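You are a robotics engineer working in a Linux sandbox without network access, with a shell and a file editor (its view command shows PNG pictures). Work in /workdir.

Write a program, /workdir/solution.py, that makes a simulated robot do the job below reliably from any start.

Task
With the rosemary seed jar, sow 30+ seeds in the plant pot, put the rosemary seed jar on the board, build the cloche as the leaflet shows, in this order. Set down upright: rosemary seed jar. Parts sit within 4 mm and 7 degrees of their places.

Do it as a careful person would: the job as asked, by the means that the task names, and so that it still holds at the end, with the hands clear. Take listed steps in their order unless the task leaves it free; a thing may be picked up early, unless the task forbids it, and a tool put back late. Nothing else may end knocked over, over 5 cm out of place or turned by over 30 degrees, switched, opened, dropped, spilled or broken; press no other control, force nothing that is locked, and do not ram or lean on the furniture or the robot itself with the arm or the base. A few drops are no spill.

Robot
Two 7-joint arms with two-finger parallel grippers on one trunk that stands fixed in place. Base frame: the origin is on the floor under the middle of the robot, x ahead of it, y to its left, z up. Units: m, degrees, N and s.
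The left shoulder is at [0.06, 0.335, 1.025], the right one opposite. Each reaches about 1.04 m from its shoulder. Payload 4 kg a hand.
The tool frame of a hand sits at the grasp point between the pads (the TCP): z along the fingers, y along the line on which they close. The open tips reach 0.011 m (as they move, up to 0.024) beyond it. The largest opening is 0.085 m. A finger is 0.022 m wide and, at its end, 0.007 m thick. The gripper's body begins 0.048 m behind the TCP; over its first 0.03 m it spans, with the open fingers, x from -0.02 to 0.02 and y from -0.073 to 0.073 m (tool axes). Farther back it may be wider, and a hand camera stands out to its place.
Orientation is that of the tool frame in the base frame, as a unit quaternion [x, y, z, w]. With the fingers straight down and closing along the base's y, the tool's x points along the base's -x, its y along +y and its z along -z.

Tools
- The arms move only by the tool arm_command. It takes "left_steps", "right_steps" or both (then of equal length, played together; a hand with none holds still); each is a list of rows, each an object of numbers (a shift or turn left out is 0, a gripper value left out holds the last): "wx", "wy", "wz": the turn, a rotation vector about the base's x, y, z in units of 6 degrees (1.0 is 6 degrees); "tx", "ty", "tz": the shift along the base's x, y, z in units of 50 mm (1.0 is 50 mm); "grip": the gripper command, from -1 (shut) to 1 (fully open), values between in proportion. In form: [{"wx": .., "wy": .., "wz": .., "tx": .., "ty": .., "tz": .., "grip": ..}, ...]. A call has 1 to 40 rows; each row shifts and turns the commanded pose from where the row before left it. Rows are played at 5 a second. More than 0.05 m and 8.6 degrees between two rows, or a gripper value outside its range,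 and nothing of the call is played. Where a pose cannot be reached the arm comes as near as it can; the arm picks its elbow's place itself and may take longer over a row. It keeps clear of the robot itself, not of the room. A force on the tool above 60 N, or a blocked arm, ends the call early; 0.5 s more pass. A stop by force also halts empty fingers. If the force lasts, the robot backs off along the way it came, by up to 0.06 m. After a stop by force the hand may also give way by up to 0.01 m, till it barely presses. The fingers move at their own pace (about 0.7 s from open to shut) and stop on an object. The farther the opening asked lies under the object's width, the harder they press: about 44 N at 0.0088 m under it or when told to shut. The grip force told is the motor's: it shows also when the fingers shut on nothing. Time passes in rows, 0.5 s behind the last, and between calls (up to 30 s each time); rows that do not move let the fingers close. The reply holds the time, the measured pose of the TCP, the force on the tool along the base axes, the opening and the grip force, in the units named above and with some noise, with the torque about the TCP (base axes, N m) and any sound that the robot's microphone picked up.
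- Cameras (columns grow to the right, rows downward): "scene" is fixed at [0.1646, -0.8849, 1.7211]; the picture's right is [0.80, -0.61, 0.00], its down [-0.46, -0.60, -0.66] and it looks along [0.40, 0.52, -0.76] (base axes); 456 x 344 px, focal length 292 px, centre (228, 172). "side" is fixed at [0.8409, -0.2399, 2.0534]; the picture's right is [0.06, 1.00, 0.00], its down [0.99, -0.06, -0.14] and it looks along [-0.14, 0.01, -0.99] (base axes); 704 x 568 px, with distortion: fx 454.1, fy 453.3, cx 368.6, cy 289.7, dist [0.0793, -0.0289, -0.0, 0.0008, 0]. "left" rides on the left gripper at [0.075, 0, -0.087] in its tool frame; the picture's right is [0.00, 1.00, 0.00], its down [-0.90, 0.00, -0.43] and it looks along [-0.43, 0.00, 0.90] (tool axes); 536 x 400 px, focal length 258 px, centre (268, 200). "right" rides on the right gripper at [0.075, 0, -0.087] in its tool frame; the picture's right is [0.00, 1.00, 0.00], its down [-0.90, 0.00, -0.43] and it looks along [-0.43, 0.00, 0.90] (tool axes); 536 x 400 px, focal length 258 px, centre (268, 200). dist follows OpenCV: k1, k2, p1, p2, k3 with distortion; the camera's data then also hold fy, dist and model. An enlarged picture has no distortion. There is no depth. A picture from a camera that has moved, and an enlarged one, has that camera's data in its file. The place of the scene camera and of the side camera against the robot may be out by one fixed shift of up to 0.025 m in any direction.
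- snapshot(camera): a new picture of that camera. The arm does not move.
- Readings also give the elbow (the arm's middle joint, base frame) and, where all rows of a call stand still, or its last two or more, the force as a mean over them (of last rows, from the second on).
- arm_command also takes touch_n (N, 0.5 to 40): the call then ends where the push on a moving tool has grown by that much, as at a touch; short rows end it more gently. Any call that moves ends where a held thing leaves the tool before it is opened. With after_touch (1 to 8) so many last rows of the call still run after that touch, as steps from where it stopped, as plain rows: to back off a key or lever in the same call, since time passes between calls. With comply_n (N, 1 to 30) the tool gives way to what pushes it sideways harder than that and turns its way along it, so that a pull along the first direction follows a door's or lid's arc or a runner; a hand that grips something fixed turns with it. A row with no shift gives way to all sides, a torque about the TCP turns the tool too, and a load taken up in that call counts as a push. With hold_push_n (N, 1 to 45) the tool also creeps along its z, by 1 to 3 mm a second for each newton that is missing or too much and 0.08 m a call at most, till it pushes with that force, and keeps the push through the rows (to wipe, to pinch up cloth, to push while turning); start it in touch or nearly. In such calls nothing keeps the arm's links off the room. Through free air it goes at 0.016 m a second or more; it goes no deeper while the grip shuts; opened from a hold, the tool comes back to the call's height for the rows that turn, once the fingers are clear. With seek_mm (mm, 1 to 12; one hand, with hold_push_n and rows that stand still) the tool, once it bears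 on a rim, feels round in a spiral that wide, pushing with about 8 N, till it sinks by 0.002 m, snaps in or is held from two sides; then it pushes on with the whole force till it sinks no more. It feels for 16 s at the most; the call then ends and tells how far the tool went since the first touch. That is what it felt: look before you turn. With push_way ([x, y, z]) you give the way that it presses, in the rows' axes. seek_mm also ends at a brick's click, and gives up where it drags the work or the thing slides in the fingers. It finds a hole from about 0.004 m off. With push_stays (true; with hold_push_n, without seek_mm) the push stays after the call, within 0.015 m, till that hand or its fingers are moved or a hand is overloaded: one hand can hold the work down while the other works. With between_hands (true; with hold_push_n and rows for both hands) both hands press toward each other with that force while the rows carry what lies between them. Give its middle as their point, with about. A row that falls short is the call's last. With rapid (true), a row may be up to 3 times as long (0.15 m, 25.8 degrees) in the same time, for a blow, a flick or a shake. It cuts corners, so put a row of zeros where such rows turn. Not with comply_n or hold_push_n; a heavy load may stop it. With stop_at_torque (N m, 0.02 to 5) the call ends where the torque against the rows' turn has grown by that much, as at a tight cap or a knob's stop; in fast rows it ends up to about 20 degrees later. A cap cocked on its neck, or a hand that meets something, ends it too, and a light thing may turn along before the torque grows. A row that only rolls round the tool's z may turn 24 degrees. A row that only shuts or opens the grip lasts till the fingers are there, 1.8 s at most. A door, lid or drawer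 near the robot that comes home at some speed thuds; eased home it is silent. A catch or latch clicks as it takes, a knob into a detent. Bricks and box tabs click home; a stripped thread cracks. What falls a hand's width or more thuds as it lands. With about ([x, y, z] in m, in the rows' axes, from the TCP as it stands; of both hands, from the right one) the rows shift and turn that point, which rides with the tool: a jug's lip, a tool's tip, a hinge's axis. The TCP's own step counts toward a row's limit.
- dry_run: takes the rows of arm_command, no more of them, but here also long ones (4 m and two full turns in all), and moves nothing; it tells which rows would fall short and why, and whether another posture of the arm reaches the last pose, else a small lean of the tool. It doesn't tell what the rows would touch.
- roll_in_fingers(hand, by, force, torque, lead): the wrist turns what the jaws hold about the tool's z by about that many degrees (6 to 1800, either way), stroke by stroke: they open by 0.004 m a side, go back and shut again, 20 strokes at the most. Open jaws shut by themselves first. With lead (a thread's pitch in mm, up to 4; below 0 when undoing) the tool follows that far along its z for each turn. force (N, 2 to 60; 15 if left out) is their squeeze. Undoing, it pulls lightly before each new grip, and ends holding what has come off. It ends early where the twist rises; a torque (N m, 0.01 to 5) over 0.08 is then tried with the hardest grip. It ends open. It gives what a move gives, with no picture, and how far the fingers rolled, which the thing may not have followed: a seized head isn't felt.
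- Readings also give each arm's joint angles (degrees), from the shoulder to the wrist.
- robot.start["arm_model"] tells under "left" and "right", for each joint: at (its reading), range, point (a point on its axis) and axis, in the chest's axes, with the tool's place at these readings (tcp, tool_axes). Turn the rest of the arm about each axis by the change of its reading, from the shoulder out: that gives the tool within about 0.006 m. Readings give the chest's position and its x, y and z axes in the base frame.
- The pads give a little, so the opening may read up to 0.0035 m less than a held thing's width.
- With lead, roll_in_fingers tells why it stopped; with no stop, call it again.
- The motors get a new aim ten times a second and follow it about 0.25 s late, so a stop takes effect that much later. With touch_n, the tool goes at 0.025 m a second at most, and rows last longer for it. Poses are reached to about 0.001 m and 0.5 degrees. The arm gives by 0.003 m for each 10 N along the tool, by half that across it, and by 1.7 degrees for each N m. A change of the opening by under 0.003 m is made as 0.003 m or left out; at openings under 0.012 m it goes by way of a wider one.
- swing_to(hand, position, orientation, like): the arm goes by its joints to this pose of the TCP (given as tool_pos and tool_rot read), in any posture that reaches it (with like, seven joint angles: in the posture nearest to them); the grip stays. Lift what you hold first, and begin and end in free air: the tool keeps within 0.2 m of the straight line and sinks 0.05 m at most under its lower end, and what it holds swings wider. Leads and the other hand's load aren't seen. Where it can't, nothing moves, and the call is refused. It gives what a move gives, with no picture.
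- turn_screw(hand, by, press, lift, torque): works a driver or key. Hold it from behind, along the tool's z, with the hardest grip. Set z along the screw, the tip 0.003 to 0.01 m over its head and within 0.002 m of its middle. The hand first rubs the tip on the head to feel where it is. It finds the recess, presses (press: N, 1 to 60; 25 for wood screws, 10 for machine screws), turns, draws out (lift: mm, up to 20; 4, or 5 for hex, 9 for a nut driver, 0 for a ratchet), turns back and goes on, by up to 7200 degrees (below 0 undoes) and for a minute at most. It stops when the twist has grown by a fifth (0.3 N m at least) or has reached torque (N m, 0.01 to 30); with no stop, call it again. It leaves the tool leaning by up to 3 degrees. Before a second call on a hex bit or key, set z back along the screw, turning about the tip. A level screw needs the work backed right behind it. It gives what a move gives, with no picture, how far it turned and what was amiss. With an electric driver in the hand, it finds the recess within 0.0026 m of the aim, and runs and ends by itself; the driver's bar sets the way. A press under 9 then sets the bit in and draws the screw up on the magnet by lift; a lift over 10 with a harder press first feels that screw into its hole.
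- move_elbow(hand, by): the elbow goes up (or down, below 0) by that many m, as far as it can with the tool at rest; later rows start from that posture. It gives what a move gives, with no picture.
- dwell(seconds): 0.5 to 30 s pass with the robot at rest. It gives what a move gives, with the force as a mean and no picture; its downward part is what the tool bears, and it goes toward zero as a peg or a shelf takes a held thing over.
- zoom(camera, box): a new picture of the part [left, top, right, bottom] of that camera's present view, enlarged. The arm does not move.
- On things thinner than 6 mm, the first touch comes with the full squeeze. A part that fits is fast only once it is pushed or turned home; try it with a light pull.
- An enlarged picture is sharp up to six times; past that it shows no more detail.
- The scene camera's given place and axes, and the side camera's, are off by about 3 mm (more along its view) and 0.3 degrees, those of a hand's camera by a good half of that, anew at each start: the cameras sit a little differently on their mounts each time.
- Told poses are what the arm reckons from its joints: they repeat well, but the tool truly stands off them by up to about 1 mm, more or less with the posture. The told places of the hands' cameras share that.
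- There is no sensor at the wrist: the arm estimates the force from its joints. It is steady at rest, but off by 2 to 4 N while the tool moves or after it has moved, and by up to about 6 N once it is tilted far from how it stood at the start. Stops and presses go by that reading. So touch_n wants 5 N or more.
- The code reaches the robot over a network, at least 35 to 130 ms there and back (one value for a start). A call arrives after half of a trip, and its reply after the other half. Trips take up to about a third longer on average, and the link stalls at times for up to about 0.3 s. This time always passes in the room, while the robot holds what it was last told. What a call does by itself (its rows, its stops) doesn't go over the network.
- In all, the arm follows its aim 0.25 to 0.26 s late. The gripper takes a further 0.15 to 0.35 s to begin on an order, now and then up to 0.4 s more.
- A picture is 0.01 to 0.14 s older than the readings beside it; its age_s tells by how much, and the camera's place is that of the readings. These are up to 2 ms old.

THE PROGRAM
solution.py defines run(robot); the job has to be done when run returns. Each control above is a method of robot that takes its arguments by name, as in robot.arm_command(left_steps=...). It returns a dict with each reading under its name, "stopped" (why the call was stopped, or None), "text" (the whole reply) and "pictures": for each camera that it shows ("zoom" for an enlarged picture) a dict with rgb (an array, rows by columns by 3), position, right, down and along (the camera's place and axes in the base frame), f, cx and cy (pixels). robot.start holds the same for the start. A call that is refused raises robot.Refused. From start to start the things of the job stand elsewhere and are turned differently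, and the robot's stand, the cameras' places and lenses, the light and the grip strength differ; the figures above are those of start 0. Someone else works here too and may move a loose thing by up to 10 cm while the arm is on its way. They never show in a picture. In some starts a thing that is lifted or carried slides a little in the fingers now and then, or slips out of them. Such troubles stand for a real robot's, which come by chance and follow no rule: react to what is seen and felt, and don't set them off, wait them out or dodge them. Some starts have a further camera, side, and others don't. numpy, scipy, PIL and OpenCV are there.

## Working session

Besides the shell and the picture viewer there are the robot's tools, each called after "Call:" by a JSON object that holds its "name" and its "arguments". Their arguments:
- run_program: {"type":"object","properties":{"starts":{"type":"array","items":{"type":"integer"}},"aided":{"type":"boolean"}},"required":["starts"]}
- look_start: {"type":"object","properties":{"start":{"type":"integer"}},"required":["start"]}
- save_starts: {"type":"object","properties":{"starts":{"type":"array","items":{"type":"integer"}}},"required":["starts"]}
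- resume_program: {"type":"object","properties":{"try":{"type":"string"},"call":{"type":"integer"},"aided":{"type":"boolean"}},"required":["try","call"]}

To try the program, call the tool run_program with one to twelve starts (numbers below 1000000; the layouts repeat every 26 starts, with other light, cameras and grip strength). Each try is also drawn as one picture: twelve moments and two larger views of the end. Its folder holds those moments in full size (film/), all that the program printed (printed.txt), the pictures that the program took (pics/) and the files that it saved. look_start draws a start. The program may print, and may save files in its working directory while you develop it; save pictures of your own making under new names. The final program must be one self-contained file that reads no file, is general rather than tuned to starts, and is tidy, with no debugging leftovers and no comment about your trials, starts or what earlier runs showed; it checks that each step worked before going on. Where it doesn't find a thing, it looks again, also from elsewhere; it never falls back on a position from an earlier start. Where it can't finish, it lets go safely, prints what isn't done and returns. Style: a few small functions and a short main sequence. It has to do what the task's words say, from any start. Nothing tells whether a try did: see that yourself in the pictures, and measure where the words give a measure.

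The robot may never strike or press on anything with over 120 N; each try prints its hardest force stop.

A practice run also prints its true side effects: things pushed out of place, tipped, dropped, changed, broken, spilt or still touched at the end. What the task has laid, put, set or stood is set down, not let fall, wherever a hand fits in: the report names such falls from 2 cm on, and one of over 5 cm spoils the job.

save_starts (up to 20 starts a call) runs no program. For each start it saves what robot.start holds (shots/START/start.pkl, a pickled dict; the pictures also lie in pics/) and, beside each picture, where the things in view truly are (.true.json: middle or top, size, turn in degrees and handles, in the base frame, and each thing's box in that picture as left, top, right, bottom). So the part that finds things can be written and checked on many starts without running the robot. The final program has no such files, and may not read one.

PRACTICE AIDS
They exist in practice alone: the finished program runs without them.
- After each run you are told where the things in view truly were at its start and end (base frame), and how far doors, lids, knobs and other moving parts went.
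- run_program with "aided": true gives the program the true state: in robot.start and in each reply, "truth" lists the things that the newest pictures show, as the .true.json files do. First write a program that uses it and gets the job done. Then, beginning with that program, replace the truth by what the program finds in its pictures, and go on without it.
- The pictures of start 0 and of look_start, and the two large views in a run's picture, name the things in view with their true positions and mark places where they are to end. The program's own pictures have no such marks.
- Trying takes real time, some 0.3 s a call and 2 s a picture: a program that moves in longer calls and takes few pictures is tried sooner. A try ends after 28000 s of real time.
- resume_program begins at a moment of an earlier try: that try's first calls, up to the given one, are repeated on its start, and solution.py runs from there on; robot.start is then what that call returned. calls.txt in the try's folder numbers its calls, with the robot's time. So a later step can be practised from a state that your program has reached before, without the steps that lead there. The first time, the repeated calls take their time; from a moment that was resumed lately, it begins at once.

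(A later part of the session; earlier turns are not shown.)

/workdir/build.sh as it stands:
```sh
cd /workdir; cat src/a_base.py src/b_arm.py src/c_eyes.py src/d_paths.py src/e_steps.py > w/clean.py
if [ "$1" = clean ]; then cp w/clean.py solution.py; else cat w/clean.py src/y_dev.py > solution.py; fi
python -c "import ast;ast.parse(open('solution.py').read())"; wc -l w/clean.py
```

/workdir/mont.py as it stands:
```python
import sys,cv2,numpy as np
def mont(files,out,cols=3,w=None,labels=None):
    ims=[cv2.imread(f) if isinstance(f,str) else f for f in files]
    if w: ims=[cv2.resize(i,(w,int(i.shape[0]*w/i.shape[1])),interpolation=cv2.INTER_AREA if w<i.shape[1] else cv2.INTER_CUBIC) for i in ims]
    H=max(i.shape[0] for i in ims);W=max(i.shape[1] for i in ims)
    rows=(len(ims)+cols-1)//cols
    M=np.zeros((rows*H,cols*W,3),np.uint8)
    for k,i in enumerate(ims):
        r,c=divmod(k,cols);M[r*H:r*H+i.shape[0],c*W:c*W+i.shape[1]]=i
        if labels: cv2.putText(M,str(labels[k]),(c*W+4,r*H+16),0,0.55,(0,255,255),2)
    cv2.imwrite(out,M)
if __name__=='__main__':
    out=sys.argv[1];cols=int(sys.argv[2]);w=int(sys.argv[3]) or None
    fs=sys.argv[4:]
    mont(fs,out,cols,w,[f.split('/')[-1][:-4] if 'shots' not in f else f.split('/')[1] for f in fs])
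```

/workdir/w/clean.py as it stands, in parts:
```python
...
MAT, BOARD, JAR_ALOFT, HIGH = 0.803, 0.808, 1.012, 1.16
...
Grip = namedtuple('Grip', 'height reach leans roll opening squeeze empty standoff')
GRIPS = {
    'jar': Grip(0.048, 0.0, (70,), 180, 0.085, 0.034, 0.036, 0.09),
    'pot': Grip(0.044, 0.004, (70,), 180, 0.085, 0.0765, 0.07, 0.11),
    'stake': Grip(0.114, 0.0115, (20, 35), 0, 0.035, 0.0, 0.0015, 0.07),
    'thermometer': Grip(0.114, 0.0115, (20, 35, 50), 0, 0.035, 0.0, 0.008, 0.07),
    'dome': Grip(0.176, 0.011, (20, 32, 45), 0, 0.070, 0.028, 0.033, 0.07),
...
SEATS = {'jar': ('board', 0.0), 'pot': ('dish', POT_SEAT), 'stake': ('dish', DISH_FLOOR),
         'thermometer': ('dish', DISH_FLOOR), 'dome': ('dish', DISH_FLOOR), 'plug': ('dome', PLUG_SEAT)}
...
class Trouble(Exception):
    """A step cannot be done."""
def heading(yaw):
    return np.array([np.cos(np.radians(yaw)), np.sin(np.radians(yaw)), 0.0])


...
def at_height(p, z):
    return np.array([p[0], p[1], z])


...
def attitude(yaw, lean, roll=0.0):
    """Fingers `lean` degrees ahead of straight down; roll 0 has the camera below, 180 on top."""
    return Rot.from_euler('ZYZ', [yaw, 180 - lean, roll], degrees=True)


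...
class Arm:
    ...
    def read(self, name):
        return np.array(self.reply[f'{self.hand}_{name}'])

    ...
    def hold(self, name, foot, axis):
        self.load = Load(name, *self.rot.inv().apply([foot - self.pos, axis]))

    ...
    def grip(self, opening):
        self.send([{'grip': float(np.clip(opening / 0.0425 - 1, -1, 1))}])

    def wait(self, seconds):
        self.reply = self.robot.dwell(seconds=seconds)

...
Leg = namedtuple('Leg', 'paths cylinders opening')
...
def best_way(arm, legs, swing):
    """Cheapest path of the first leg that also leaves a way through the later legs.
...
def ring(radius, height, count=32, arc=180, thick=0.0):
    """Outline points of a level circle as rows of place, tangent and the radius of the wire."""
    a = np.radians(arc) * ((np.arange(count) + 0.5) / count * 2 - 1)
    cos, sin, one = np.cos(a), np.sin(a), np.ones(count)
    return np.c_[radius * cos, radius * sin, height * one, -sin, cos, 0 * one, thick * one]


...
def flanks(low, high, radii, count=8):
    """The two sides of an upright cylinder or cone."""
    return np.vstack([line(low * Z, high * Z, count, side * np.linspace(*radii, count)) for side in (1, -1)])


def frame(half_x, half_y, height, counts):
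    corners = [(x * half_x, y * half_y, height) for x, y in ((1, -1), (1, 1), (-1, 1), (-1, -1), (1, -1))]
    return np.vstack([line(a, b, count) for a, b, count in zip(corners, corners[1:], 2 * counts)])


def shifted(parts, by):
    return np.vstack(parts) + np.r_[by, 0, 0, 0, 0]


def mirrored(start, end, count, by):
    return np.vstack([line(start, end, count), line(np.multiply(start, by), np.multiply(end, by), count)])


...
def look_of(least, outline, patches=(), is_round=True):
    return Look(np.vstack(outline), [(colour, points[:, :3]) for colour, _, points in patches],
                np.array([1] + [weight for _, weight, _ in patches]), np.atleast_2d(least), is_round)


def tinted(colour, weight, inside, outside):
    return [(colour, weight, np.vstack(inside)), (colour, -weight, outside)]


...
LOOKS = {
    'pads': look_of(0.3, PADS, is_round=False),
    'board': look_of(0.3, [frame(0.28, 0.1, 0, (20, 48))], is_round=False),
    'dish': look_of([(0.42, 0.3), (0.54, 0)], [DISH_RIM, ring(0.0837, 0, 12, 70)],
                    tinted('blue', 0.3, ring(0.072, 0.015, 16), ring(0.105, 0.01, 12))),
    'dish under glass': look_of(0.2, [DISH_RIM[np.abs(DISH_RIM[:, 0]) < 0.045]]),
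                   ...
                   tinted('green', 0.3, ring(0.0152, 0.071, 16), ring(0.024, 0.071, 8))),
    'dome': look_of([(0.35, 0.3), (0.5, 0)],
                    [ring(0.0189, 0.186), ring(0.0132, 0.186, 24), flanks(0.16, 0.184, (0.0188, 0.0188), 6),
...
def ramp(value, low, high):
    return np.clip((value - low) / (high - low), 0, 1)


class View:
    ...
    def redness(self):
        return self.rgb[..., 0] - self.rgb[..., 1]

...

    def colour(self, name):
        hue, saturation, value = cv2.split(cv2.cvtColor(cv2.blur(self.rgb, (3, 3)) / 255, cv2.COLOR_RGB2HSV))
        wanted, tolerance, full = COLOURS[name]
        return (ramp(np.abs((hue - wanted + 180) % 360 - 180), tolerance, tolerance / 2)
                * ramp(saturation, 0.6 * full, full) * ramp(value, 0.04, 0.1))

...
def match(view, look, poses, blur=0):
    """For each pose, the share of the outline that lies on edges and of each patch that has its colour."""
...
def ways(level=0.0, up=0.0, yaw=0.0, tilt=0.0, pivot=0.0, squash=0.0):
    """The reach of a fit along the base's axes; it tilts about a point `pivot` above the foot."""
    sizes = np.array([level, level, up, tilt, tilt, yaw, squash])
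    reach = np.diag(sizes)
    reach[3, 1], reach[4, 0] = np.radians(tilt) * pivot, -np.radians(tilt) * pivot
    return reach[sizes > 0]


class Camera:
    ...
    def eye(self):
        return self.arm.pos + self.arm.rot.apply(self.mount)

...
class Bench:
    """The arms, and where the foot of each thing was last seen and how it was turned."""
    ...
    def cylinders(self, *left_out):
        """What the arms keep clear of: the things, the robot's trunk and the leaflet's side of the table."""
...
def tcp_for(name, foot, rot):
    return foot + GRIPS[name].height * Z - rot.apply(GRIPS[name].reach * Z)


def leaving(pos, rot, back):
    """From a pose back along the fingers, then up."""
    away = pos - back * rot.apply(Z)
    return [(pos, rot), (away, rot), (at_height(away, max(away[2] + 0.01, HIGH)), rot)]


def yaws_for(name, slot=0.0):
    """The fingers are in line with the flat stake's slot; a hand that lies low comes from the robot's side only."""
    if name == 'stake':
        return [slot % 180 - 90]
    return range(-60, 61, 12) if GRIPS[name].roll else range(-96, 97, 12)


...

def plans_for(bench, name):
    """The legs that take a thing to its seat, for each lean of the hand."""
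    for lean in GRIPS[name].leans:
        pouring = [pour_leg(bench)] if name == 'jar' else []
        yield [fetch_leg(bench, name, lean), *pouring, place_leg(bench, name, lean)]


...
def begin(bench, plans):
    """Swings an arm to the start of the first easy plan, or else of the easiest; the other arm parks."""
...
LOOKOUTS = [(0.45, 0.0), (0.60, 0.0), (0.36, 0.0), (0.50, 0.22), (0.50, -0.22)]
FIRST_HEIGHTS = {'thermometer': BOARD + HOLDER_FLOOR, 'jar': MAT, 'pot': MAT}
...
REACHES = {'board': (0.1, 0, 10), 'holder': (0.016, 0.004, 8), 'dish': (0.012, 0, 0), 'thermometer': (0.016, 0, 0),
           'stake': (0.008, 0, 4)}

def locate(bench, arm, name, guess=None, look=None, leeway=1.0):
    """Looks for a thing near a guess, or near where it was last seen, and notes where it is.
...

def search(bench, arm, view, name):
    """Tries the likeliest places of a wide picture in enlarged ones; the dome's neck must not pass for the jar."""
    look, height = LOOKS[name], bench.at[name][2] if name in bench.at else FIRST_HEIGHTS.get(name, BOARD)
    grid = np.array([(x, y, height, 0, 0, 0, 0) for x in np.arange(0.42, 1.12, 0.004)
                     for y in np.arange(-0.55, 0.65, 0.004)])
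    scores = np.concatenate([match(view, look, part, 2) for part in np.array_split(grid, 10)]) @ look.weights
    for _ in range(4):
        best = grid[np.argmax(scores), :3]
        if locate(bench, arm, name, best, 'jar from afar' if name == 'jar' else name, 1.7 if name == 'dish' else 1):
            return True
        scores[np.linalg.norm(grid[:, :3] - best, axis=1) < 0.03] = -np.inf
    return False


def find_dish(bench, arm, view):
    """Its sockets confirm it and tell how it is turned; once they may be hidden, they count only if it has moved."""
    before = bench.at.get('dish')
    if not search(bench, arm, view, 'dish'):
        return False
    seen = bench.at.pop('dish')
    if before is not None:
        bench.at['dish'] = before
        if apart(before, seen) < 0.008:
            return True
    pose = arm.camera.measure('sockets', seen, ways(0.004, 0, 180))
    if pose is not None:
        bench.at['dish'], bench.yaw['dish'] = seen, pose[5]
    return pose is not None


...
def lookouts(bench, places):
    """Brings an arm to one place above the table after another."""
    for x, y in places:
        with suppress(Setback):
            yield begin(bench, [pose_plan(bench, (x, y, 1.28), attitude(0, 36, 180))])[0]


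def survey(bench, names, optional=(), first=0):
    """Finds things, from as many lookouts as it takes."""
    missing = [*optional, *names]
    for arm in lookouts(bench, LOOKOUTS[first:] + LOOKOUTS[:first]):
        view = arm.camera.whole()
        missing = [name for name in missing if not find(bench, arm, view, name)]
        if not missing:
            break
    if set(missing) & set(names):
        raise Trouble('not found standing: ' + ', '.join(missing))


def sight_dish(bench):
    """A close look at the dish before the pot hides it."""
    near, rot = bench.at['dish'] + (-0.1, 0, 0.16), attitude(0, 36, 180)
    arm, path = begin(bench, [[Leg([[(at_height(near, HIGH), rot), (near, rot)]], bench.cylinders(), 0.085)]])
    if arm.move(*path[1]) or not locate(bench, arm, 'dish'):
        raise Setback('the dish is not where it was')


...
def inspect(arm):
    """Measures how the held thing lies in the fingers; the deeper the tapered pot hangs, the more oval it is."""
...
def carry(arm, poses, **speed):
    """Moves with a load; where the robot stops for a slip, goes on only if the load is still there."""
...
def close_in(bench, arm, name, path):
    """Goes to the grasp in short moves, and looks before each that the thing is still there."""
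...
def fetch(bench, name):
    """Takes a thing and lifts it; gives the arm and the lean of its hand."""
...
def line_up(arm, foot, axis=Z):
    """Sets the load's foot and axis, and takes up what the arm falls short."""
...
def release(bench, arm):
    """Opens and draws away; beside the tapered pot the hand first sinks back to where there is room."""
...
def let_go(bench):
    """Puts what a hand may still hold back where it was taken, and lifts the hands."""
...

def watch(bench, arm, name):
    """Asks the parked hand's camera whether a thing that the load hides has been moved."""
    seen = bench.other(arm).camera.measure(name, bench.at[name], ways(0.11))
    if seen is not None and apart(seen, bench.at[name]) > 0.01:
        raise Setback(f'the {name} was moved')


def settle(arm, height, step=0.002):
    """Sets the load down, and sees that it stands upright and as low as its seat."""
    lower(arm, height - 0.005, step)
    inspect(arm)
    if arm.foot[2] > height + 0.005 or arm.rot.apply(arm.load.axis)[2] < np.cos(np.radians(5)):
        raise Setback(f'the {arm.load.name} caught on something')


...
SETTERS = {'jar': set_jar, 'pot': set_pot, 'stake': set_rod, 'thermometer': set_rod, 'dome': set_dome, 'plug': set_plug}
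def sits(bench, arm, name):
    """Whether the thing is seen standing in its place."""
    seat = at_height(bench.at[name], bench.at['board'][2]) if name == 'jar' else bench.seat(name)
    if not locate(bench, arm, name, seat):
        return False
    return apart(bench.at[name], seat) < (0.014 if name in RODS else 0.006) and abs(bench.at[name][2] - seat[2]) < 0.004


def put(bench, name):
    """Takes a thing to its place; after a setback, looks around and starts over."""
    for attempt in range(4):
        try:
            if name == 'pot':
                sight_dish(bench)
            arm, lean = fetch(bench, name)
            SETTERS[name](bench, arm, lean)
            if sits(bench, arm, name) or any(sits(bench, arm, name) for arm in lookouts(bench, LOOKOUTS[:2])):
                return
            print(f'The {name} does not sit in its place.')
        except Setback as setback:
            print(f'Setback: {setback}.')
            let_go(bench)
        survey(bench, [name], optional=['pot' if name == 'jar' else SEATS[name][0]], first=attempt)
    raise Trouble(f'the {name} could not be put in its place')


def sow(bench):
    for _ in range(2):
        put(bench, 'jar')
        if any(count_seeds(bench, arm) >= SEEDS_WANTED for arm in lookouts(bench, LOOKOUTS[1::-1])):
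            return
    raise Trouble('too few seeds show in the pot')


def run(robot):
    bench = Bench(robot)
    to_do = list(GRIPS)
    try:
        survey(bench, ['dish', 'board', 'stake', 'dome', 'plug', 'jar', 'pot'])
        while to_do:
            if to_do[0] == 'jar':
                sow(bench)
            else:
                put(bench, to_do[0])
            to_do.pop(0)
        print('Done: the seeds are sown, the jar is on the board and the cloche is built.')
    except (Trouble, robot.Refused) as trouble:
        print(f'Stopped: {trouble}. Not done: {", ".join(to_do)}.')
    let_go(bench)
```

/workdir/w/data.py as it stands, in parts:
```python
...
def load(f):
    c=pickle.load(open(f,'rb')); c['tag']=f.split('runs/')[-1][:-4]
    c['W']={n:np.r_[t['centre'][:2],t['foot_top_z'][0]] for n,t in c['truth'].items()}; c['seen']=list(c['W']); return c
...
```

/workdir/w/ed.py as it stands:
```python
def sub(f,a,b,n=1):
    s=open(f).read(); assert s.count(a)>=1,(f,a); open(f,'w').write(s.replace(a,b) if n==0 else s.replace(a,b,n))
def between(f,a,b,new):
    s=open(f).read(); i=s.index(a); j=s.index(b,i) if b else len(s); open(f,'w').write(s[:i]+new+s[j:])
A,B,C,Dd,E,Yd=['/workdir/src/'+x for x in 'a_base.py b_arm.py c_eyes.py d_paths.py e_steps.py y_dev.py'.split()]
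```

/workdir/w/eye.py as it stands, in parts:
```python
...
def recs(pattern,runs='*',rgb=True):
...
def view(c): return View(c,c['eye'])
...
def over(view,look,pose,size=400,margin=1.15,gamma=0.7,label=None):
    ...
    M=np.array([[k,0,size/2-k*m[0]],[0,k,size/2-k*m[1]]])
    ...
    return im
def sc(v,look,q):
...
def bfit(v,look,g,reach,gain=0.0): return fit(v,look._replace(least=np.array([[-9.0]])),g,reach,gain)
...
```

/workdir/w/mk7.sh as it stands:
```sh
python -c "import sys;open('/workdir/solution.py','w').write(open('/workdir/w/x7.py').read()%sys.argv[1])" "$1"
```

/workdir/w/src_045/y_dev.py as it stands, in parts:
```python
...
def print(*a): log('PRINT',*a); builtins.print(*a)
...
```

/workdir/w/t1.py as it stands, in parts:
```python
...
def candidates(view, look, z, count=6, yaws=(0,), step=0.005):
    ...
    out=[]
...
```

View /workdir/w/o.png

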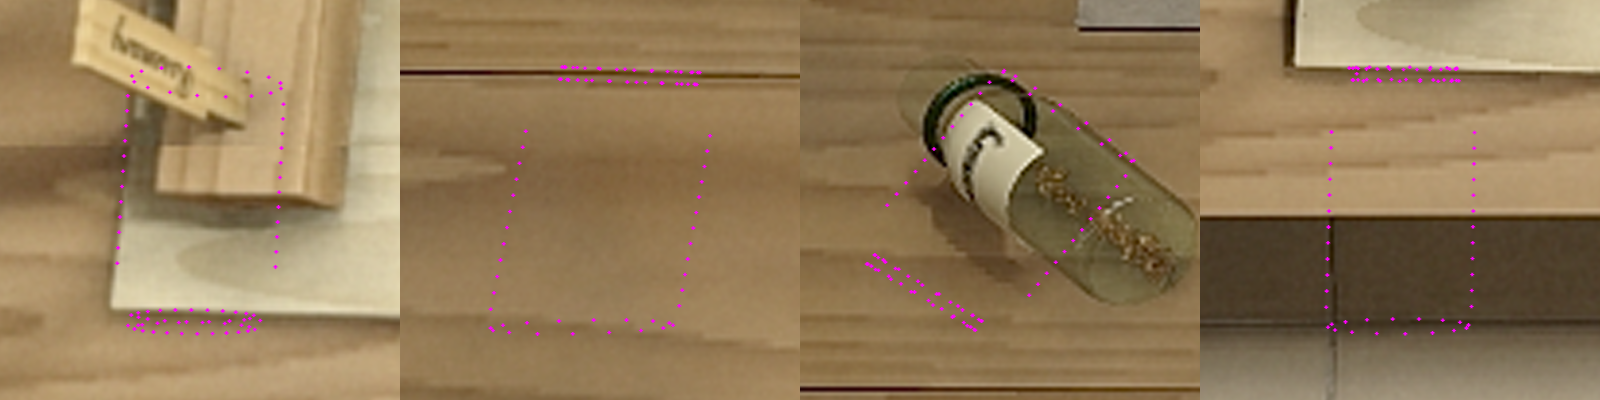

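Call:
{"name": "save_starts", "arguments": {"starts": [107]}}

```text
shots/107: start.pkl, pics/000_scene.true.json, pics/000_right.true.json, pics/000_left.true.json, pics/000_side.true.json
```

```bash
cd /workdir; cat > w/t34.py <<'E'
exec(open('/workdir/w/eye.py').read())
def laid(outline):
    turn = Rot.from_rotvec(-90 * Y, degrees=True)
    return np.c_[turn.apply(outline[:, :3]) + (0.048, 0, 0.02), turn.apply(outline[:, 3:6]), outline[:, 6]]
parts={'collar out':ring(0.0152,0.070,12,thick=0.0017),'collar in':ring(0.0152,0.070,8,thick=-0.0017),'flanks':flanks(0.004,0.056,(0.0201,0.0201),14),
 'foot':ring(0.0195,0.001,12),'neck':flanks(0.074,0.085,(0.0125,0.0125),4),'mouth':ring(0.0125,0.086,16),'shoulder':flanks(0.058,0.067,(0.0201,0.0145),4)}
look=look_of(0.4,[laid(np.vstack([parts[k] for k in('collar out','collar in','flanks','foot')]))],
   [('green',1.0,laid(ring(0.0152,0.070,8,90))),('green',-0.7,laid(np.vstack([ring(0.0152,h,4,90) for h in (0.055,0.085)])))],is_round=False)
ims=[]
for c in recs('whole','047_start107')[1:5]:
    v=view(c)
    g=np.r_[np.array([0.689,0.44,0.8])+0.005*heading(45),0,0,225,0]; p=bfit(v,look,g,ways(0.008,0,15))
    print(c['tag'],'true',(p*1000)[:3].round(),p[5].round(),match(v,look,p[None])[0],match(v,look,p[None],2)[0],{n:round(sc(v,look_of(0,[laid(q)],is_round=False),p),2) for n,q in parts.items()}); ims.append(over(v,look,p,400,1.5))
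    grid=np.array([(x,y,0.803,0,0,a,0) for x in 0.65+np.arange(-0.15,0.15,0.004) for y in 0.39+np.arange(-0.15,0.15,0.004) for a in range(0,360,15)])
    s=np.concatenate([match(v,look,p,2) for p in np.array_split(grid,20)])@look.weights
    for k in range(3):
        b=grid[np.argmax(s)]; p=bfit(v,look,b,ways(0.012,0,12)); print('    %.2f'%s.max(),(p*1000)[:3].round(),p[5].round(),match(v,look,p[None])[0])
        s[np.linalg.norm(grid[:,:3]-b[:3],axis=1)<0.03]=-9
cv2.imwrite('/workdir/w/o.png',np.hstack(ims))
E
python w/t34.py
```

```text
047_s107/018_whole true [692. 447. 800.] 232.0 [0.53 0.   0.  ] [0.45 0.   0.  ] {'collar out': 0.39, 'collar in': 0.52, 'flanks': 0.63, 'foot': 0.44, 'neck': 0.06, 'mouth': -0.12, 'shoulder': 0.46}
    0.39 [798. 485. 803.] 84.0 [0.39 0.   0.  ]
    0.37 [642. 320. 803.] 90.0 [0.44 0.   0.  ]
    0.37 [515. 500. 803.] 93.0 [0.3 0.  0. ]
047_s107/024_whole true [694. 449. 800.] 232.0 [0.52 0.   0.  ] [0.43 0.   0.  ] {'collar out': 0.44, 'collar in': 0.48, 'flanks': 0.65, 'foot': 0.3, 'neck': -0.02, 'mouth': 0.05, 'shoulder': 0.27}
    0.35 [605. 327. 803.] 180.0 [0.35 0.   0.  ]
    0.35 [764. 475. 803.] 88.0 [0.32 0.   0.  ]
    0.34 [669. 382. 803.] 270.0 [0.41 0.   0.  ]
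047_s107/029_whole true [696. 450. 800.] 232.0 [0.49 0.01 0.  ] [0.43 0.   0.  ] {'collar out': 0.44, 'collar in': 0.31, 'flanks': 0.63, 'foot': 0.34, 'neck': 0.11, 'mouth': -0.07, 'shoulder': 0.25}
    0.39 [509. 507. 803.] 268.0 [0.33 0.   0.  ]
    0.37 [505. 460. 803.] 90.0 [0.32 0.   0.  ]
    0.37 [702. 484. 803.] 87.0 [0.31 0.   0.  ]
047_s107/034_whole true [694. 448. 800.] 232.0 [0.47 0.   0.  ] [0.34 0.   0.  ] {'collar out': 0.38, 'collar in': 0.35, 'flanks': 0.57, 'foot': 0.41, 'neck': -0.16, 'mouth': 0.14, 'shoulder': 0.19}
    0.50 [576. 270. 803.] -2.0 [0.4 0.  0. ]
    0.49 [596. 333. 803.] 102.0 [0.34 0.   0.  ]
    0.48 [645. 327. 803.] 89.0 [0.49 0.   0.  ]
```

View /workdir/w/o.png

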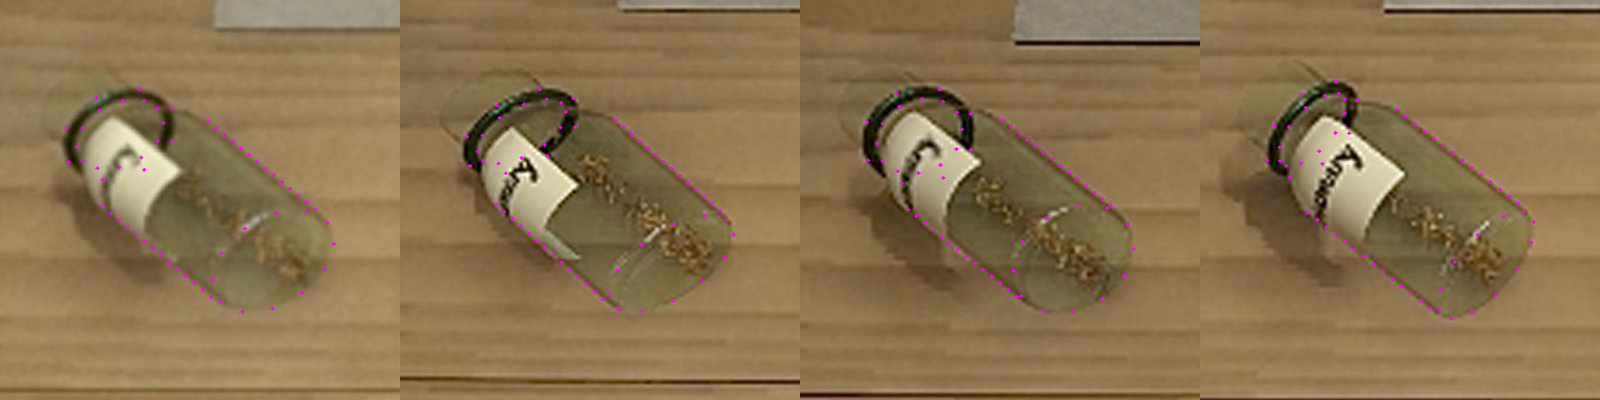

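```bash
cd /workdir; python - <<'E'
exec(open('w/ed.py').read())
sub(C,'''def mirrored(start''','''def laid(outline):
    """The jar's outline on its side, with its foot toward x and the place where it is held over the origin."""
    turn = Rot.from_rotvec(-90 * Y, degrees=True)
    return np.c_[turn.apply(outline[:, :3]) + (0.048, 0, 0.02), turn.apply(outline[:, 3:6]), outline[:, 6]]


def mirrored(start''')
sub(C,'''    'dome': look_of([(0.35''','''    'fallen jar': look_of((0.36, 0.25),
                          [laid(ring(0.0152, 0.070, 12, thick=0.0017)), laid(ring(0.0195, 0.001, 12)),
                           laid(flanks(0.004, 0.056, (0.0201, 0.0201), 14))],
                          [('wire', 0.6, laid(ring(0.0152, 0.070, 8, 90)))]
                          + tinted('tint', 1.5, frame(0.018, 0.011, 0.02, (3, 1)) + np.r_[0.02 * X, 0, 0, 0, 0],
                                   frame(0.05, 0.032, 0.02, (2, 4)) + np.r_[0.012 * X, 0, 0, 0, 0]), is_round=False),
    'dome': look_of([(0.35''')
sub(C,'''    def colour(self, name):''','''    def wire(self):
        """Where something thin is darker than what lies on both sides of it."""
        grey = cv2.blur(self.grey(), (3, 3)) + 5
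        return ramp(grey / cv2.morphologyEx(grey, cv2.MORPH_CLOSE, np.ones((31, 31))), 0.6, 0.3)

    def tint(self):
        """How much greener than red the picture is, as it is through the jar's glass."""
        return ramp(-cv2.blur(self.redness(), (5, 5)) / (cv2.blur(self.grey(), (5, 5)) + 5), -0.5, 0.2)

    def colour(self, name):''')
E
sh build.sh; cat > w/t34.py <<'E'
exec(open('/workdir/w/eye.py').read())
look=LOOKS['fallen jar']
for c in recs('whole','047_start107')[1:5]:
    v=view(c)
    g=np.r_[np.array([0.689,0.44,0.8])+0.005*heading(45),0,0,225,0]; p=bfit(v,look,g,ways(0.008,0,15))
    print(c['tag'],'true',(p*1000)[:3].round(),p[5].round(),match(v,look,p[None])[0],match(v,look,p[None],2)[0])
    grid=np.array([(x,y,0.803,0,0,a,0) for x in 0.65+np.arange(-0.15,0.15,0.004) for y in 0.39+np.arange(-0.15,0.15,0.004) for a in range(0,360,15)])
    s=np.concatenate([match(v,look,p,2) for p in np.array_split(grid,20)])@look.weights
    for k in range(3):
        b=grid[np.argmax(s)]; p=bfit(v,look,b,ways(0.012,0,12)); print('    %.2f'%s.max(),(p*1000)[:3].round(),p[5].round(),match(v,look,p[None])[0])
        s[np.linalg.norm(grid[:,:3]-b[:3],axis=1)<0.03]=-9
E
python w/t34.py
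```

```text
1184 w/clean.py
047_s107/018_whole true [692. 447. 800.] 232.0 [0.53 0.74 0.48 0.29] [0.46 0.33 0.47 0.29]
    1.00 [753. 353. 803.] 90.0 [0.31 0.47 0.61 0.31]
    0.83 [750. 330. 803.] 84.0 [0.3  0.44 0.6  0.31]
    0.83 [753. 376. 803.] 90.0 [0.29 0.37 0.61 0.34]
047_s107/024_whole true [693. 449. 800.] 233.0 [0.51 0.9  0.41 0.23] [0.44 0.51 0.41 0.24]
    0.84 [693. 447. 803.] 233.0 [0.52 0.87 0.41 0.23]
    0.80 [552. 291. 803.] 151.0 [0.3  0.5  0.69 0.5 ]
    0.79 [758. 354. 803.] 88.0 [0.3  0.29 0.56 0.29]
047_s107/029_whole true [696. 450. 800.] 232.0 [0.52 0.96 0.4  0.22] [0.44 0.46 0.4  0.23]
    1.13 [755. 353. 803.] 92.0 [0.3  0.6  0.57 0.25]
    0.92 [757. 378. 803.] 93.0 [0.22 0.5  0.58 0.26]
    0.79 [694. 447. 803.] 232.0 [0.52 0.96 0.4  0.22]
047_s107/034_whole true [694. 448. 800.] 232.0 [0.49 0.86 0.47 0.24] [0.36 0.47 0.45 0.24]
    0.90 [644. 313. 803.] 86.0 [0.35 1.   0.26 0.25]
    0.88 [756. 362. 803.] 90.0 [0.24 0.51 0.57 0.28]
    0.81 [693. 447. 803.] 232.0 [0.49 0.85 0.47 0.24]
```

```bash
cd /workdir; python - <<'E'
exec(open('w/ed.py').read())
def where(s): return [f for f in (A,B,C,Dd,E) if s in open(f).read()][0]
def rep(a,b): sub(where(a),a,b)
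between(C,"    'fallen jar': look_of(","    'dome': look_of([(0.35",'''    'fallen jar': look_of((0.38, 0.55),
                          [laid(ring(0.0152, 0.070, 12, thick=0.0017)), laid(ring(0.0195, 0.001, 12)),
                           laid(flanks(0.004, 0.056, (0.0201, 0.0201), 14))],
                          [('wire', 0.4, laid(ring(0.0152, 0.070, 8, 90)))]
                          + tinted('tint', 0.6, [laid(flanks(0.01, 0.045, (0, 0), 4)) + np.r_[0.011 * y * Y, 0, 0, 0, 0]
                                                 for y in (1, -1)], frame(0.06, 0.032, 0.02, (2, 4))), is_round=False),
''')
rep('''tinted('tint', 0.6, [laid(flanks(0.01, 0.045, (0, 0), 4)) + np.r_[0.011 * y * Y, 0, 0, 0, 0]
                                                 for y in (1, -1)], frame(0.06, 0.032, 0.02, (2, 4))), is_round=False),''',
'''tinted('tint', 0.6, shifted([frame(0.018, 0.011, 0.02, (1, 3))], 0.02 * X),
                                   shifted([frame(0.05, 0.032, 0.02, (2, 4))], 0.012 * X)), is_round=False),''')
rep('''    'pot': Grip(0.044''','''    'fallen jar': Grip(0.020, 0.007, (20,), 0, 0.065, 0.034, 0.036, 0.08),
    'pot': Grip(0.044''')
rep("to_do = list(GRIPS)","to_do = list(SETTERS)")
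rep("""'stake': (0.008, 0, 4)}""","""'stake': (0.008, 0, 4), 'fallen jar': (0.012, 0.006, 12)}""")
f=where('def search(')
between(f,'def search(','def find_dish','''def candidates(bench, name):
    """Poses all over the table; a fallen jar lies near where it stood, any way round."""
    height = bench.at[name][2] if name in bench.at else FIRST_HEIGHTS.get(name, BOARD)
    ranges = np.arange(0.42, 1.12, 0.004), np.arange(-0.55, 0.65, 0.004), [height], [0]
    if name == 'fallen jar':
        (x, y, height), span = bench.at['jar'], np.arange(-0.18, 0.18, 0.004)
        ranges = x + span, y + span, [height], range(0, 360, 12)
    return np.array([(x, y, z, 0, 0, yaw, 0) for x, y, z, yaw in itertools.product(*ranges)])


def search(bench, arm, view, name):
    """Tries the likeliest places of a wide picture in enlarged ones; the dome's neck must not pass for the jar."""
    look, grid = LOOKS[name], candidates(bench, name)
    scores = np.concatenate([match(view, look, part, 2) for part in np.array_split(grid, 20)]) @ look.weights
    for _ in range(4):
        best = grid[np.argmax(scores)]
        if name == 'fallen jar':
            bench.yaw[name] = best[5]
        if locate(bench, arm, name, best[:3], 'jar from afar' if name == 'jar' else name, 1.7 if name == 'dish' else 1):
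            return True
        scores[np.linalg.norm(grid[:, :3] - best[:3], axis=1) < 0.03] = -np.inf
    return False


''')
rep('''def plans_for(bench, name):''','''def righting_leg(bench):
    """Down to the fallen jar and up; then the hand leans over till the jar is upright, and sets it where it stood."""
    name, home, paths = 'fallen jar', bench.at['jar'], []
    yaw, lean = bench.yaw[name] % 360 - 180, GRIPS[name].leans[0]
    rot = attitude(yaw, -lean, 180)
    grasp = tcp_for(name, bench.at[name], rot)
    for last in [last + turn for last in yaws_for('jar') for turn in (-360, 0, 360) if abs(last + turn - yaw) < 200]:
        turning = [(at_height(grasp + share * (home - grasp), JAR_ALOFT),
                    attitude(yaw + share * (last - yaw), 90 * share - lean, 180)) for share in np.linspace(0, 1, 7)]
        upright = turning[-1][1]
        paths.append(leaving(grasp, rot, GRIPS[name].standoff)[::-1] + turning
                     + leaving(tcp_for('jar', home, upright), upright, 0.08))
    return Leg(paths, bench.cylinders('jar'), GRIPS[name].opening)


def plans_for(bench, name):''')
rep('''def watch(bench''','''def stand_up(bench):
    """Stands the fallen jar up again."""
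    name, home = 'fallen jar', bench.at['jar']
    to_foot = heading(bench.yaw[name])
    arm, path = begin(bench, [[righting_leg(bench)]])
    close_in(bench, arm, name, path)
    arm.grip(GRIPS[name].squeeze)
    arm.wait(0.8)
    arm.hold('jar', bench.at.pop(name) + GRIPS[name].height * Z + GRIPS['jar'].height * to_foot, -to_foot)
    arm.taken_as = path[-1][1]
    carry(arm, path[3:-3], step=0.015)
    inspect(arm)
    line_up(arm, home + 0.012 * Z)
    settle(arm, home[2])
    release(bench, arm)


def watch(bench''')
f=where('def put(')
between(f,'def put(','def sow(','''def find_again(bench, name, attempt):
    """Looks for a thing and for what it goes to; a jar that isn't seen standing may have fallen over."""
    bench.at.pop('fallen jar', None)
    try:
        survey(bench, [name], optional=['pot' if name == 'jar' else SEATS[name][0]], first=attempt)
    except Trouble:
        if name != 'jar':
            raise
        survey(bench, ['fallen jar'])


def put(bench, name):
    """Takes a thing to its place; after a setback, looks around and starts over."""
    for attempt in range(4):
        try:
            if 'fallen jar' in bench.at:
                stand_up(bench)
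            if name == 'pot':
                sight_dish(bench)
            arm, lean = fetch(bench, name)
            SETTERS[name](bench, arm, lean)
            if sits(bench, arm, name) or any(sits(bench, arm, name) for arm in lookouts(bench, LOOKOUTS[:2])):
                return
            print(f'The {name} does not sit in its place.')
        except Setback as setback:
            print(f'Setback: {setback}.')
            let_go(bench)
        find_again(bench, name, attempt)
    raise Trouble(f'the {name} could not be put in its place')


''')
rep("'not found standing: '","'not found: '")
E
sh build.sh; awk 'length>120' w/clean.py; python w/t34.py; cat > w/x_resume.py <<'E'

def _run(robot):
    now=robot.start; robot.start=pickle.load(open('/workdir/shots/107/start.pkl','rb'))
    bench=Bench(robot); now=robot.dwell(seconds=0.5)
    for a in bench.arms: a.reply=now; a.aim=a.pos,a.rot
    bench.arms[0].grip(0.085); let_go(bench)
    survey(bench,['dish','board','stake','dome','plug','pot'])
    bench.at['jar']=np.array([0.65,0.39,0.8])
    survey(bench,['fallen jar'])
    sow(bench); put(bench,'pot'); let_go(bench)
E
python - <<'E'
import pickle,base64,zlib
s=pickle.load(open('/workdir/shots/107/start.pkl','rb')); s.pop('truth',None); s['pictures']={k:s['pictures'][k] for k in('left','right')}
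b=base64.b64encode(zlib.compress(pickle.dumps(s))).decode()
t=open('/workdir/w/x_resume.py').read().replace("pickle.load(open('/workdir/shots/107/start.pkl','rb'))","pickle.loads(__import__('zlib').decompress(__import__('base64').b64decode(BLOB)))")
open('/workdir/solution.py','a').write(t+f"\nBLOB='{b}'\n"); print(len(b))
E
```

```text
1240 w/clean.py
047_s107/018_whole true [692. 447. 800.] 232.0 [0.53 0.74 0.48 0.29] [0.47 0.33 0.47 0.29]
    0.64 [753. 354. 803.] 90.0 [0.31 0.47 0.6  0.31]
    0.55 [691. 445. 803.] 232.0 [0.53 0.73 0.48 0.29]
    0.53 [753. 376. 803.] 90.0 [0.29 0.37 0.6  0.34]
047_s107/024_whole true [694. 449. 800.] 233.0 [0.52 0.87 0.42 0.23] [0.44 0.51 0.42 0.24]
    0.57 [693. 447. 803.] 233.0 [0.52 0.87 0.42 0.23]
    0.54 [552. 291. 803.] 151.0 [0.3  0.5  0.67 0.51]
    0.52 [751. 331. 803.] 89.0 [0.3  0.26 0.45 0.27]
047_s107/029_whole true [696. 450. 800.] 232.0 [0.52 0.96 0.4  0.22] [0.45 0.46 0.4  0.23]
    0.73 [755. 353. 803.] 92.0 [0.3  0.61 0.57 0.26]
    0.58 [757. 378. 803.] 93.0 [0.23 0.5  0.58 0.26]
    0.57 [574. 277. 803.] -0.0 [0.28 0.81 0.29 0.32]
047_s107/034_whole true [694. 448. 800.] 232.0 [0.49 0.86 0.44 0.24] [0.36 0.47 0.45 0.24]
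    0.68 [644. 313. 803.] 86.0 [0.36 1.   0.24 0.25]
    0.59 [595. 315. 803.] 96.0 [0.24 0.98 0.2  0.24]
    0.55 [666. 330. 803.] 90.0 [0.4  0.85 0.21 0.3 ]
1232968
```

Call:
{"name": "resume_program", "arguments": {"try": "047_start107", "call": 37, "aided": true}}

```text
start 107: the program ran to its end; ended at 363 s after 246 calls; force stops 0; side effects: rosemary jar was dropped, not set down; rosemary seed jar was let fall 9 cm into its place; picture: runs/051_start107/film.png
truly, at the start (base frame, m): rosemary seed jar middle [0.65, 0.39, 0.843], turned -87.0 degrees; plant pot middle [0.877, -0.103, 0.846], turned -118.0 degrees; board top [0.616, 0.029, 0.808], turned -91.0 degrees; cloche dish middle [0.616, 0.029, 0.826], turned -91.0 degrees; plant stake middle [0.577, 0.263, 0.869], turned -91.0 degrees; stem thermometer middle [0.67, 0.265, 0.869], turned -91.0 degrees; clear dome middle [0.612, -0.166, 0.901], turned -91.0 degrees; vent plug middle [0.67, 0.178, 0.82], turned -91.0 degrees; cloche leaflet middle [0.619, -0.483, 0.933], turned -91.0 degrees; stake holder middle [0.622, 0.264, 0.823], turned -91.0 degrees; cloche board middle [0.616, 0.029, 0.804], turned -91.0 degrees; wooden dibber middle [0.785, 0.351, 0.813], turned 82.0 degrees
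truly, at the end (base frame, m): rosemary seed jar middle [0.689, 0.44, 0.82], turned -38.0 degrees; plant pot middle [0.877, -0.103, 0.846], turned -118.0 degrees; board top [0.616, 0.029, 0.808], turned -91.0 degrees; cloche dish middle [0.616, 0.029, 0.826], turned -91.0 degrees; plant stake middle [0.577, 0.263, 0.869], turned -91.0 degrees; stem thermometer middle [0.67, 0.265, 0.869], turned -91.0 degrees; clear dome middle [0.612, -0.166, 0.901], turned -91.0 degrees; vent plug middle [0.67, 0.178, 0.82], turned -91.0 degrees
truly, parts that move: seed drawer slides from 0 (shut) to 300 (open) mm: 0 at the start, 0 to 0 on the way, 0 at the end; kitchen scale tare button slides from 0 (shut) to 2 (open) mm: -0 at the start, -0 to -0 on the way, -0 at the end
Setback: no arm has a clear way.
Setback: no arm has a clear way.
Setback: no arm has a clear way.
Setback: no arm has a clear way.
EXC Traceback (most recent call last):
  File "solution.py", line 1340, in run
    try: _run(Spy(robot))
         ~~~~^^^^^^^^^^^^
  File "solution.py", line 1356, in _run
    sow(bench); put(bench,'pot'); let_go(bench)
    ~~~^^^^^^^
  File "solution.py", line 1220, in sow
    put(bench, 'jar')
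    ~~~^^^^^^^^^^^^^^
  File "solution.py", line 1215, in put
    raise Trouble(f'the {name} could not be put in its place')
<run_path>.Trouble: the jar could not be put in its place
```

```bash
cd /workdir; grep -E "fallen|begin" runs/051_start107/log.txt | grep -v NOT | cut -c1-160 | head; cat > w/t35.py <<'E'
exec(open('/workdir/w/eye.py').read())
class R: pass
r=R(); r.start=pickle.load(open('/workdir/shots/107/start.pkl','rb')); b=Bench(r)
b.at=dict(dish=np.array([.616,.029,.808]),board=np.array([.616,.029,.808]),holder=np.array([.622,.264,.808]),stake=np.array([.577,.263,.812]),thermometer=np.array([.67,.265,.812]),plug=np.array([.67,.178,.808]),dome=np.array([.612,-.166,.808]),pot=np.array([.877,-.103,.803]),jar=np.array([.65,.39,.8]))
b.yaw=dict(dish=-91,board=-91,holder=-91)
arm=b.arms[0]; print(np.degrees(arm.limits).T)
b.at['fallen jar']=np.array([.692,.445,.8])
for yaw in range(0,360,30):
    b.yaw['fallen jar']=yaw; leg=righting_leg(b); t=time.time()
    cost,q,path=best_way(arm,[leg],True)
    short=Leg([leg.paths[0][:4]],leg.cylinders,leg.opening); c0=best_way(arm,[short],True)[0]
    print(yaw,'cost %.0f grasp only %.0f'%(cost,c0),q is not None and np.degrees(q).round(),path and path[-1][1].as_euler('ZYZ',degrees=True).round(),'%.1f s'%(time.time()-t))
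E
python w/t35.py
```

```text
  100 c5 begin ('right', 'y0 l36', ['l0', 'r0', 'l1'])
  110 c19 begin ('right', 'y0 l36', ['l0', 'r0'])
  110 c25   see 013_fallen-jar 0.58 0.96 d [-1.3 1.6 0.0]  
  115 c26 begin ('right', 'y0 l36', ['linf', 'rinf', 'l0', 'r0'])
  135 c37 begin ('left', 'y0 l36', ['l2', 'r2', 'r1'])
  141 c46 begin ('left', 'y0 l36', ['l0', 'r1'])
  146 c55 begin ('left', 'y0 l36', ['l0', 'rinf'])
  163 c65 begin ('right', 'y0 l36', ['linf', 'r0', 'l1'])
  168 c74 begin ('right', 'y0 l36', ['l0', 'r0'])
  168 c80   see 042_fallen-jar 0.54 0.97 d [-1.9 1.3 0.0]  
[[-175. -126. -175.    2. -175. -117. -175.]
 [ 175.  126.  175.  145.  175.  117.  175.]]
0 cost 13 grasp only 1 [ -38.   41.  -70.   50. -136.  -89.  -10.] [ -12.  110. -180.] 0.6 s
30 cost 9 grasp only 1 [-13.  31. -16.  49.  18.  84. 151.] [-48. 110. 180.] 0.6 s
60 cost 3 grasp only 3 [  5.  39.  15.  33.   7.  97. 128.] [-48. 110. 180.] 0.6 s
90 cost inf grasp only inf False None 0.1 s
120 cost inf grasp only inf False None 0.1 s
150 cost inf grasp only inf False None 0.1 s
180 cost inf grasp only inf False None 0.1 s
210 cost inf grasp only inf False None 0.1 s
240 cost inf grasp only inf False None 0.1 s
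270 cost inf grasp only inf False None 0.1 s
300 cost inf grasp only inf False None 0.2 s
330 cost 7 grasp only 2 [ -12.   35.   20.   40.  -28.   94. -127.] [-36. 110. 180.] 0.7 s
```

```bash
cd /workdir; python - <<'E'
exec(open('w/ed.py').read())
def where(s): return [f for f in (A,B,C,Dd,E) if s in open(f).read()][0]
def rep(a,b): sub(where(a),a,b)
f=where('def righting_leg')
between(f,'def righting_leg','def plans_for','''def righting_leg(bench, lean):
    """Down to the fallen jar and up; then the hand leans over till the jar is upright, and sets it where it stood."""
    name, home, paths = 'fallen jar', bench.at['jar'], []
    yaw = bench.yaw[name] % 360 - 180
    rot = attitude(yaw, -lean, 180)
    grasp = tcp_for(name, bench.at[name], rot)
    for last in [last + turn for last in yaws_for('jar') for turn in (-360, 0, 360) if abs(last + turn - yaw) < 200]:
        turning = [(grasp + share * (home - grasp) + (0.07 + 0.1 * share) * Z,
                    attitude(yaw + share * (last - yaw), 90 * share - lean, 180)) for share in np.linspace(0, 1, 7)]
        upright = turning[-1][1]
        paths.append([(grasp + 0.12 * Z, rot), (grasp, rot), *turning,
                      *leaving(tcp_for('jar', home, upright), upright, 0.08)])
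    return Leg(paths, bench.cylinders('jar'), GRIPS[name].opening)


''')
rep("[[righting_leg(bench)]]","([righting_leg(bench, lean)] for lean in GRIPS[name].leans)")
rep("path[3:-3]","path[2:-3]")
rep("Grip(0.020, 0.007, (20,), 0, 0.065, 0.034, 0.036, 0.08)","Grip(0.020, 0.006, (20, 5), 0, 0.065, 0.034, 0.036, 0.07)")
E
sh build.sh; python - <<'E'
s=open('/workdir/w/t35.py').read(); i=s.index("b.at['fallen jar']=")
open('/workdir/w/t35.py','w').write(s[:i]+'''
for p in ((.692,.445),(.62,.40),(.75,.35),(.80,.42)):
  b.at['fallen jar']=np.array([*p,.8]); row=[]
  for yaw in range(0,360,30):
    b.yaw['fallen jar']=yaw; row.append('%d:'%yaw+'/'.join('%.0f'%min(999,best_way(arm,[righting_leg(b,l)],True)[0]) for l in (20,5)))
  print(p,*row)
''')
E
python w/t35.py
```

```text
1240 w/clean.py
[[-175. -126. -175.    2. -175. -117. -175.]
 [ 175.  126.  175.  145.  175.  117.  175.]]
(0.692, 0.445) 0:5/15 30:2/12 60:1/4 90:1/4 120:6/4 150:999/5 180:999/6 210:999/6 240:999/9 270:4/8 300:5/9 330:7/5
(0.62, 0.4) 0:2/11 30:1/4 60:13/4 90:10/4 120:12/4 150:2/4 180:6/4 210:5/7 240:3/8 270:3/9 300:5/6 330:5/7
(0.75, 0.35) 0:9/455 30:72/36 60:180/19 90:999/12 120:999/999 150:999/999 180:999/999 210:999/999 240:999/999 270:999/18 300:7/10 330:6/11
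(0.8, 0.42) 0:154/999 30:50/999 60:31/999 90:999/999 120:999/999 150:999/999 180:999/999 210:999/999 240:999/999 270:999/999 300:999/999 330:23/999
```

```bash
cd /workdir; cat > w/mkresume.py <<'E'
import pickle,base64,zlib
s=pickle.load(open('/workdir/shots/107/start.pkl','rb')); s.pop('truth',None); s['pictures']={k:s['pictures'][k] for k in('left','right')}
b=base64.b64encode(zlib.compress(pickle.dumps(s))).decode()
t=open('/workdir/w/x_resume.py').read().replace("pickle.load(open('/workdir/shots/107/start.pkl','rb'))","pickle.loads(__import__('zlib').decompress(__import__('base64').b64decode(BLOB)))")
open('/workdir/solution.py','a').write(t+f"\nBLOB='{b}'\n")
E
sh build.sh; python w/mkresume.py
```

```text
1240 w/clean.py
```

Call:
{"name": "resume_program", "arguments": {"try": "047_start107", "call": 37, "aided": true}}

```text
start 107: the program ran to its end; ended at 397 s after 164 calls; force stops 0; side effects: none; picture: runs/052_start107/film.png
truly, at the start (base frame, m): rosemary seed jar middle [0.65, 0.39, 0.843], turned -87.0 degrees; plant pot middle [0.877, -0.103, 0.846], turned -118.0 degrees; board top [0.616, 0.029, 0.808], turned -91.0 degrees; cloche dish middle [0.616, 0.029, 0.826], turned -91.0 degrees; plant stake middle [0.577, 0.263, 0.869], turned -91.0 degrees; stem thermometer middle [0.67, 0.265, 0.869], turned -91.0 degrees; clear dome middle [0.612, -0.166, 0.901], turned -91.0 degrees; vent plug middle [0.67, 0.178, 0.82], turned -91.0 degrees; cloche leaflet middle [0.619, -0.483, 0.933], turned -91.0 degrees; stake holder middle [0.622, 0.264, 0.823], turned -91.0 degrees; cloche board middle [0.616, 0.029, 0.804], turned -91.0 degrees; wooden dibber middle [0.785, 0.351, 0.813], turned 82.0 degrees
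truly, at the end (base frame, m): rosemary seed jar middle [0.601, 0.182, 0.851], turned -83.0 degrees; plant pot middle [0.616, 0.029, 0.878], turned -131.0 degrees; board top [0.616, 0.029, 0.808], turned -91.0 degrees; cloche dish middle [0.616, 0.029, 0.826], turned -91.0 degrees; plant stake middle [0.577, 0.263, 0.869], turned -91.0 degrees; stem thermometer middle [0.67, 0.265, 0.869], turned -91.0 degrees; clear dome middle [0.612, -0.166, 0.901], turned -91.0 degrees; vent plug middle [0.67, 0.178, 0.82], turned -91.0 degrees; cloche board middle [0.616, 0.029, 0.804], turned -91.0 degrees; stake holder middle [0.622, 0.264, 0.823], turned -91.0 degrees
truly, parts that move: seed drawer slides from 0 (shut) to 300 (open) mm: 0 at the start, 0 to 0 on the way, 0 at the end; mister nozzle turns from 0 (shut) to 90 (open) degrees: 90 at the start, 90 to 90 on the way, 90 at the end; mister trigger turns from 0 (shut) to 20 (open) degrees: -0 at the start, -0 to -0 on the way, -0 at the end; label drawer slides from 0 (shut) to 300 (open) mm: 0 at the start, 0 to 0 on the way, 0 at the end
```

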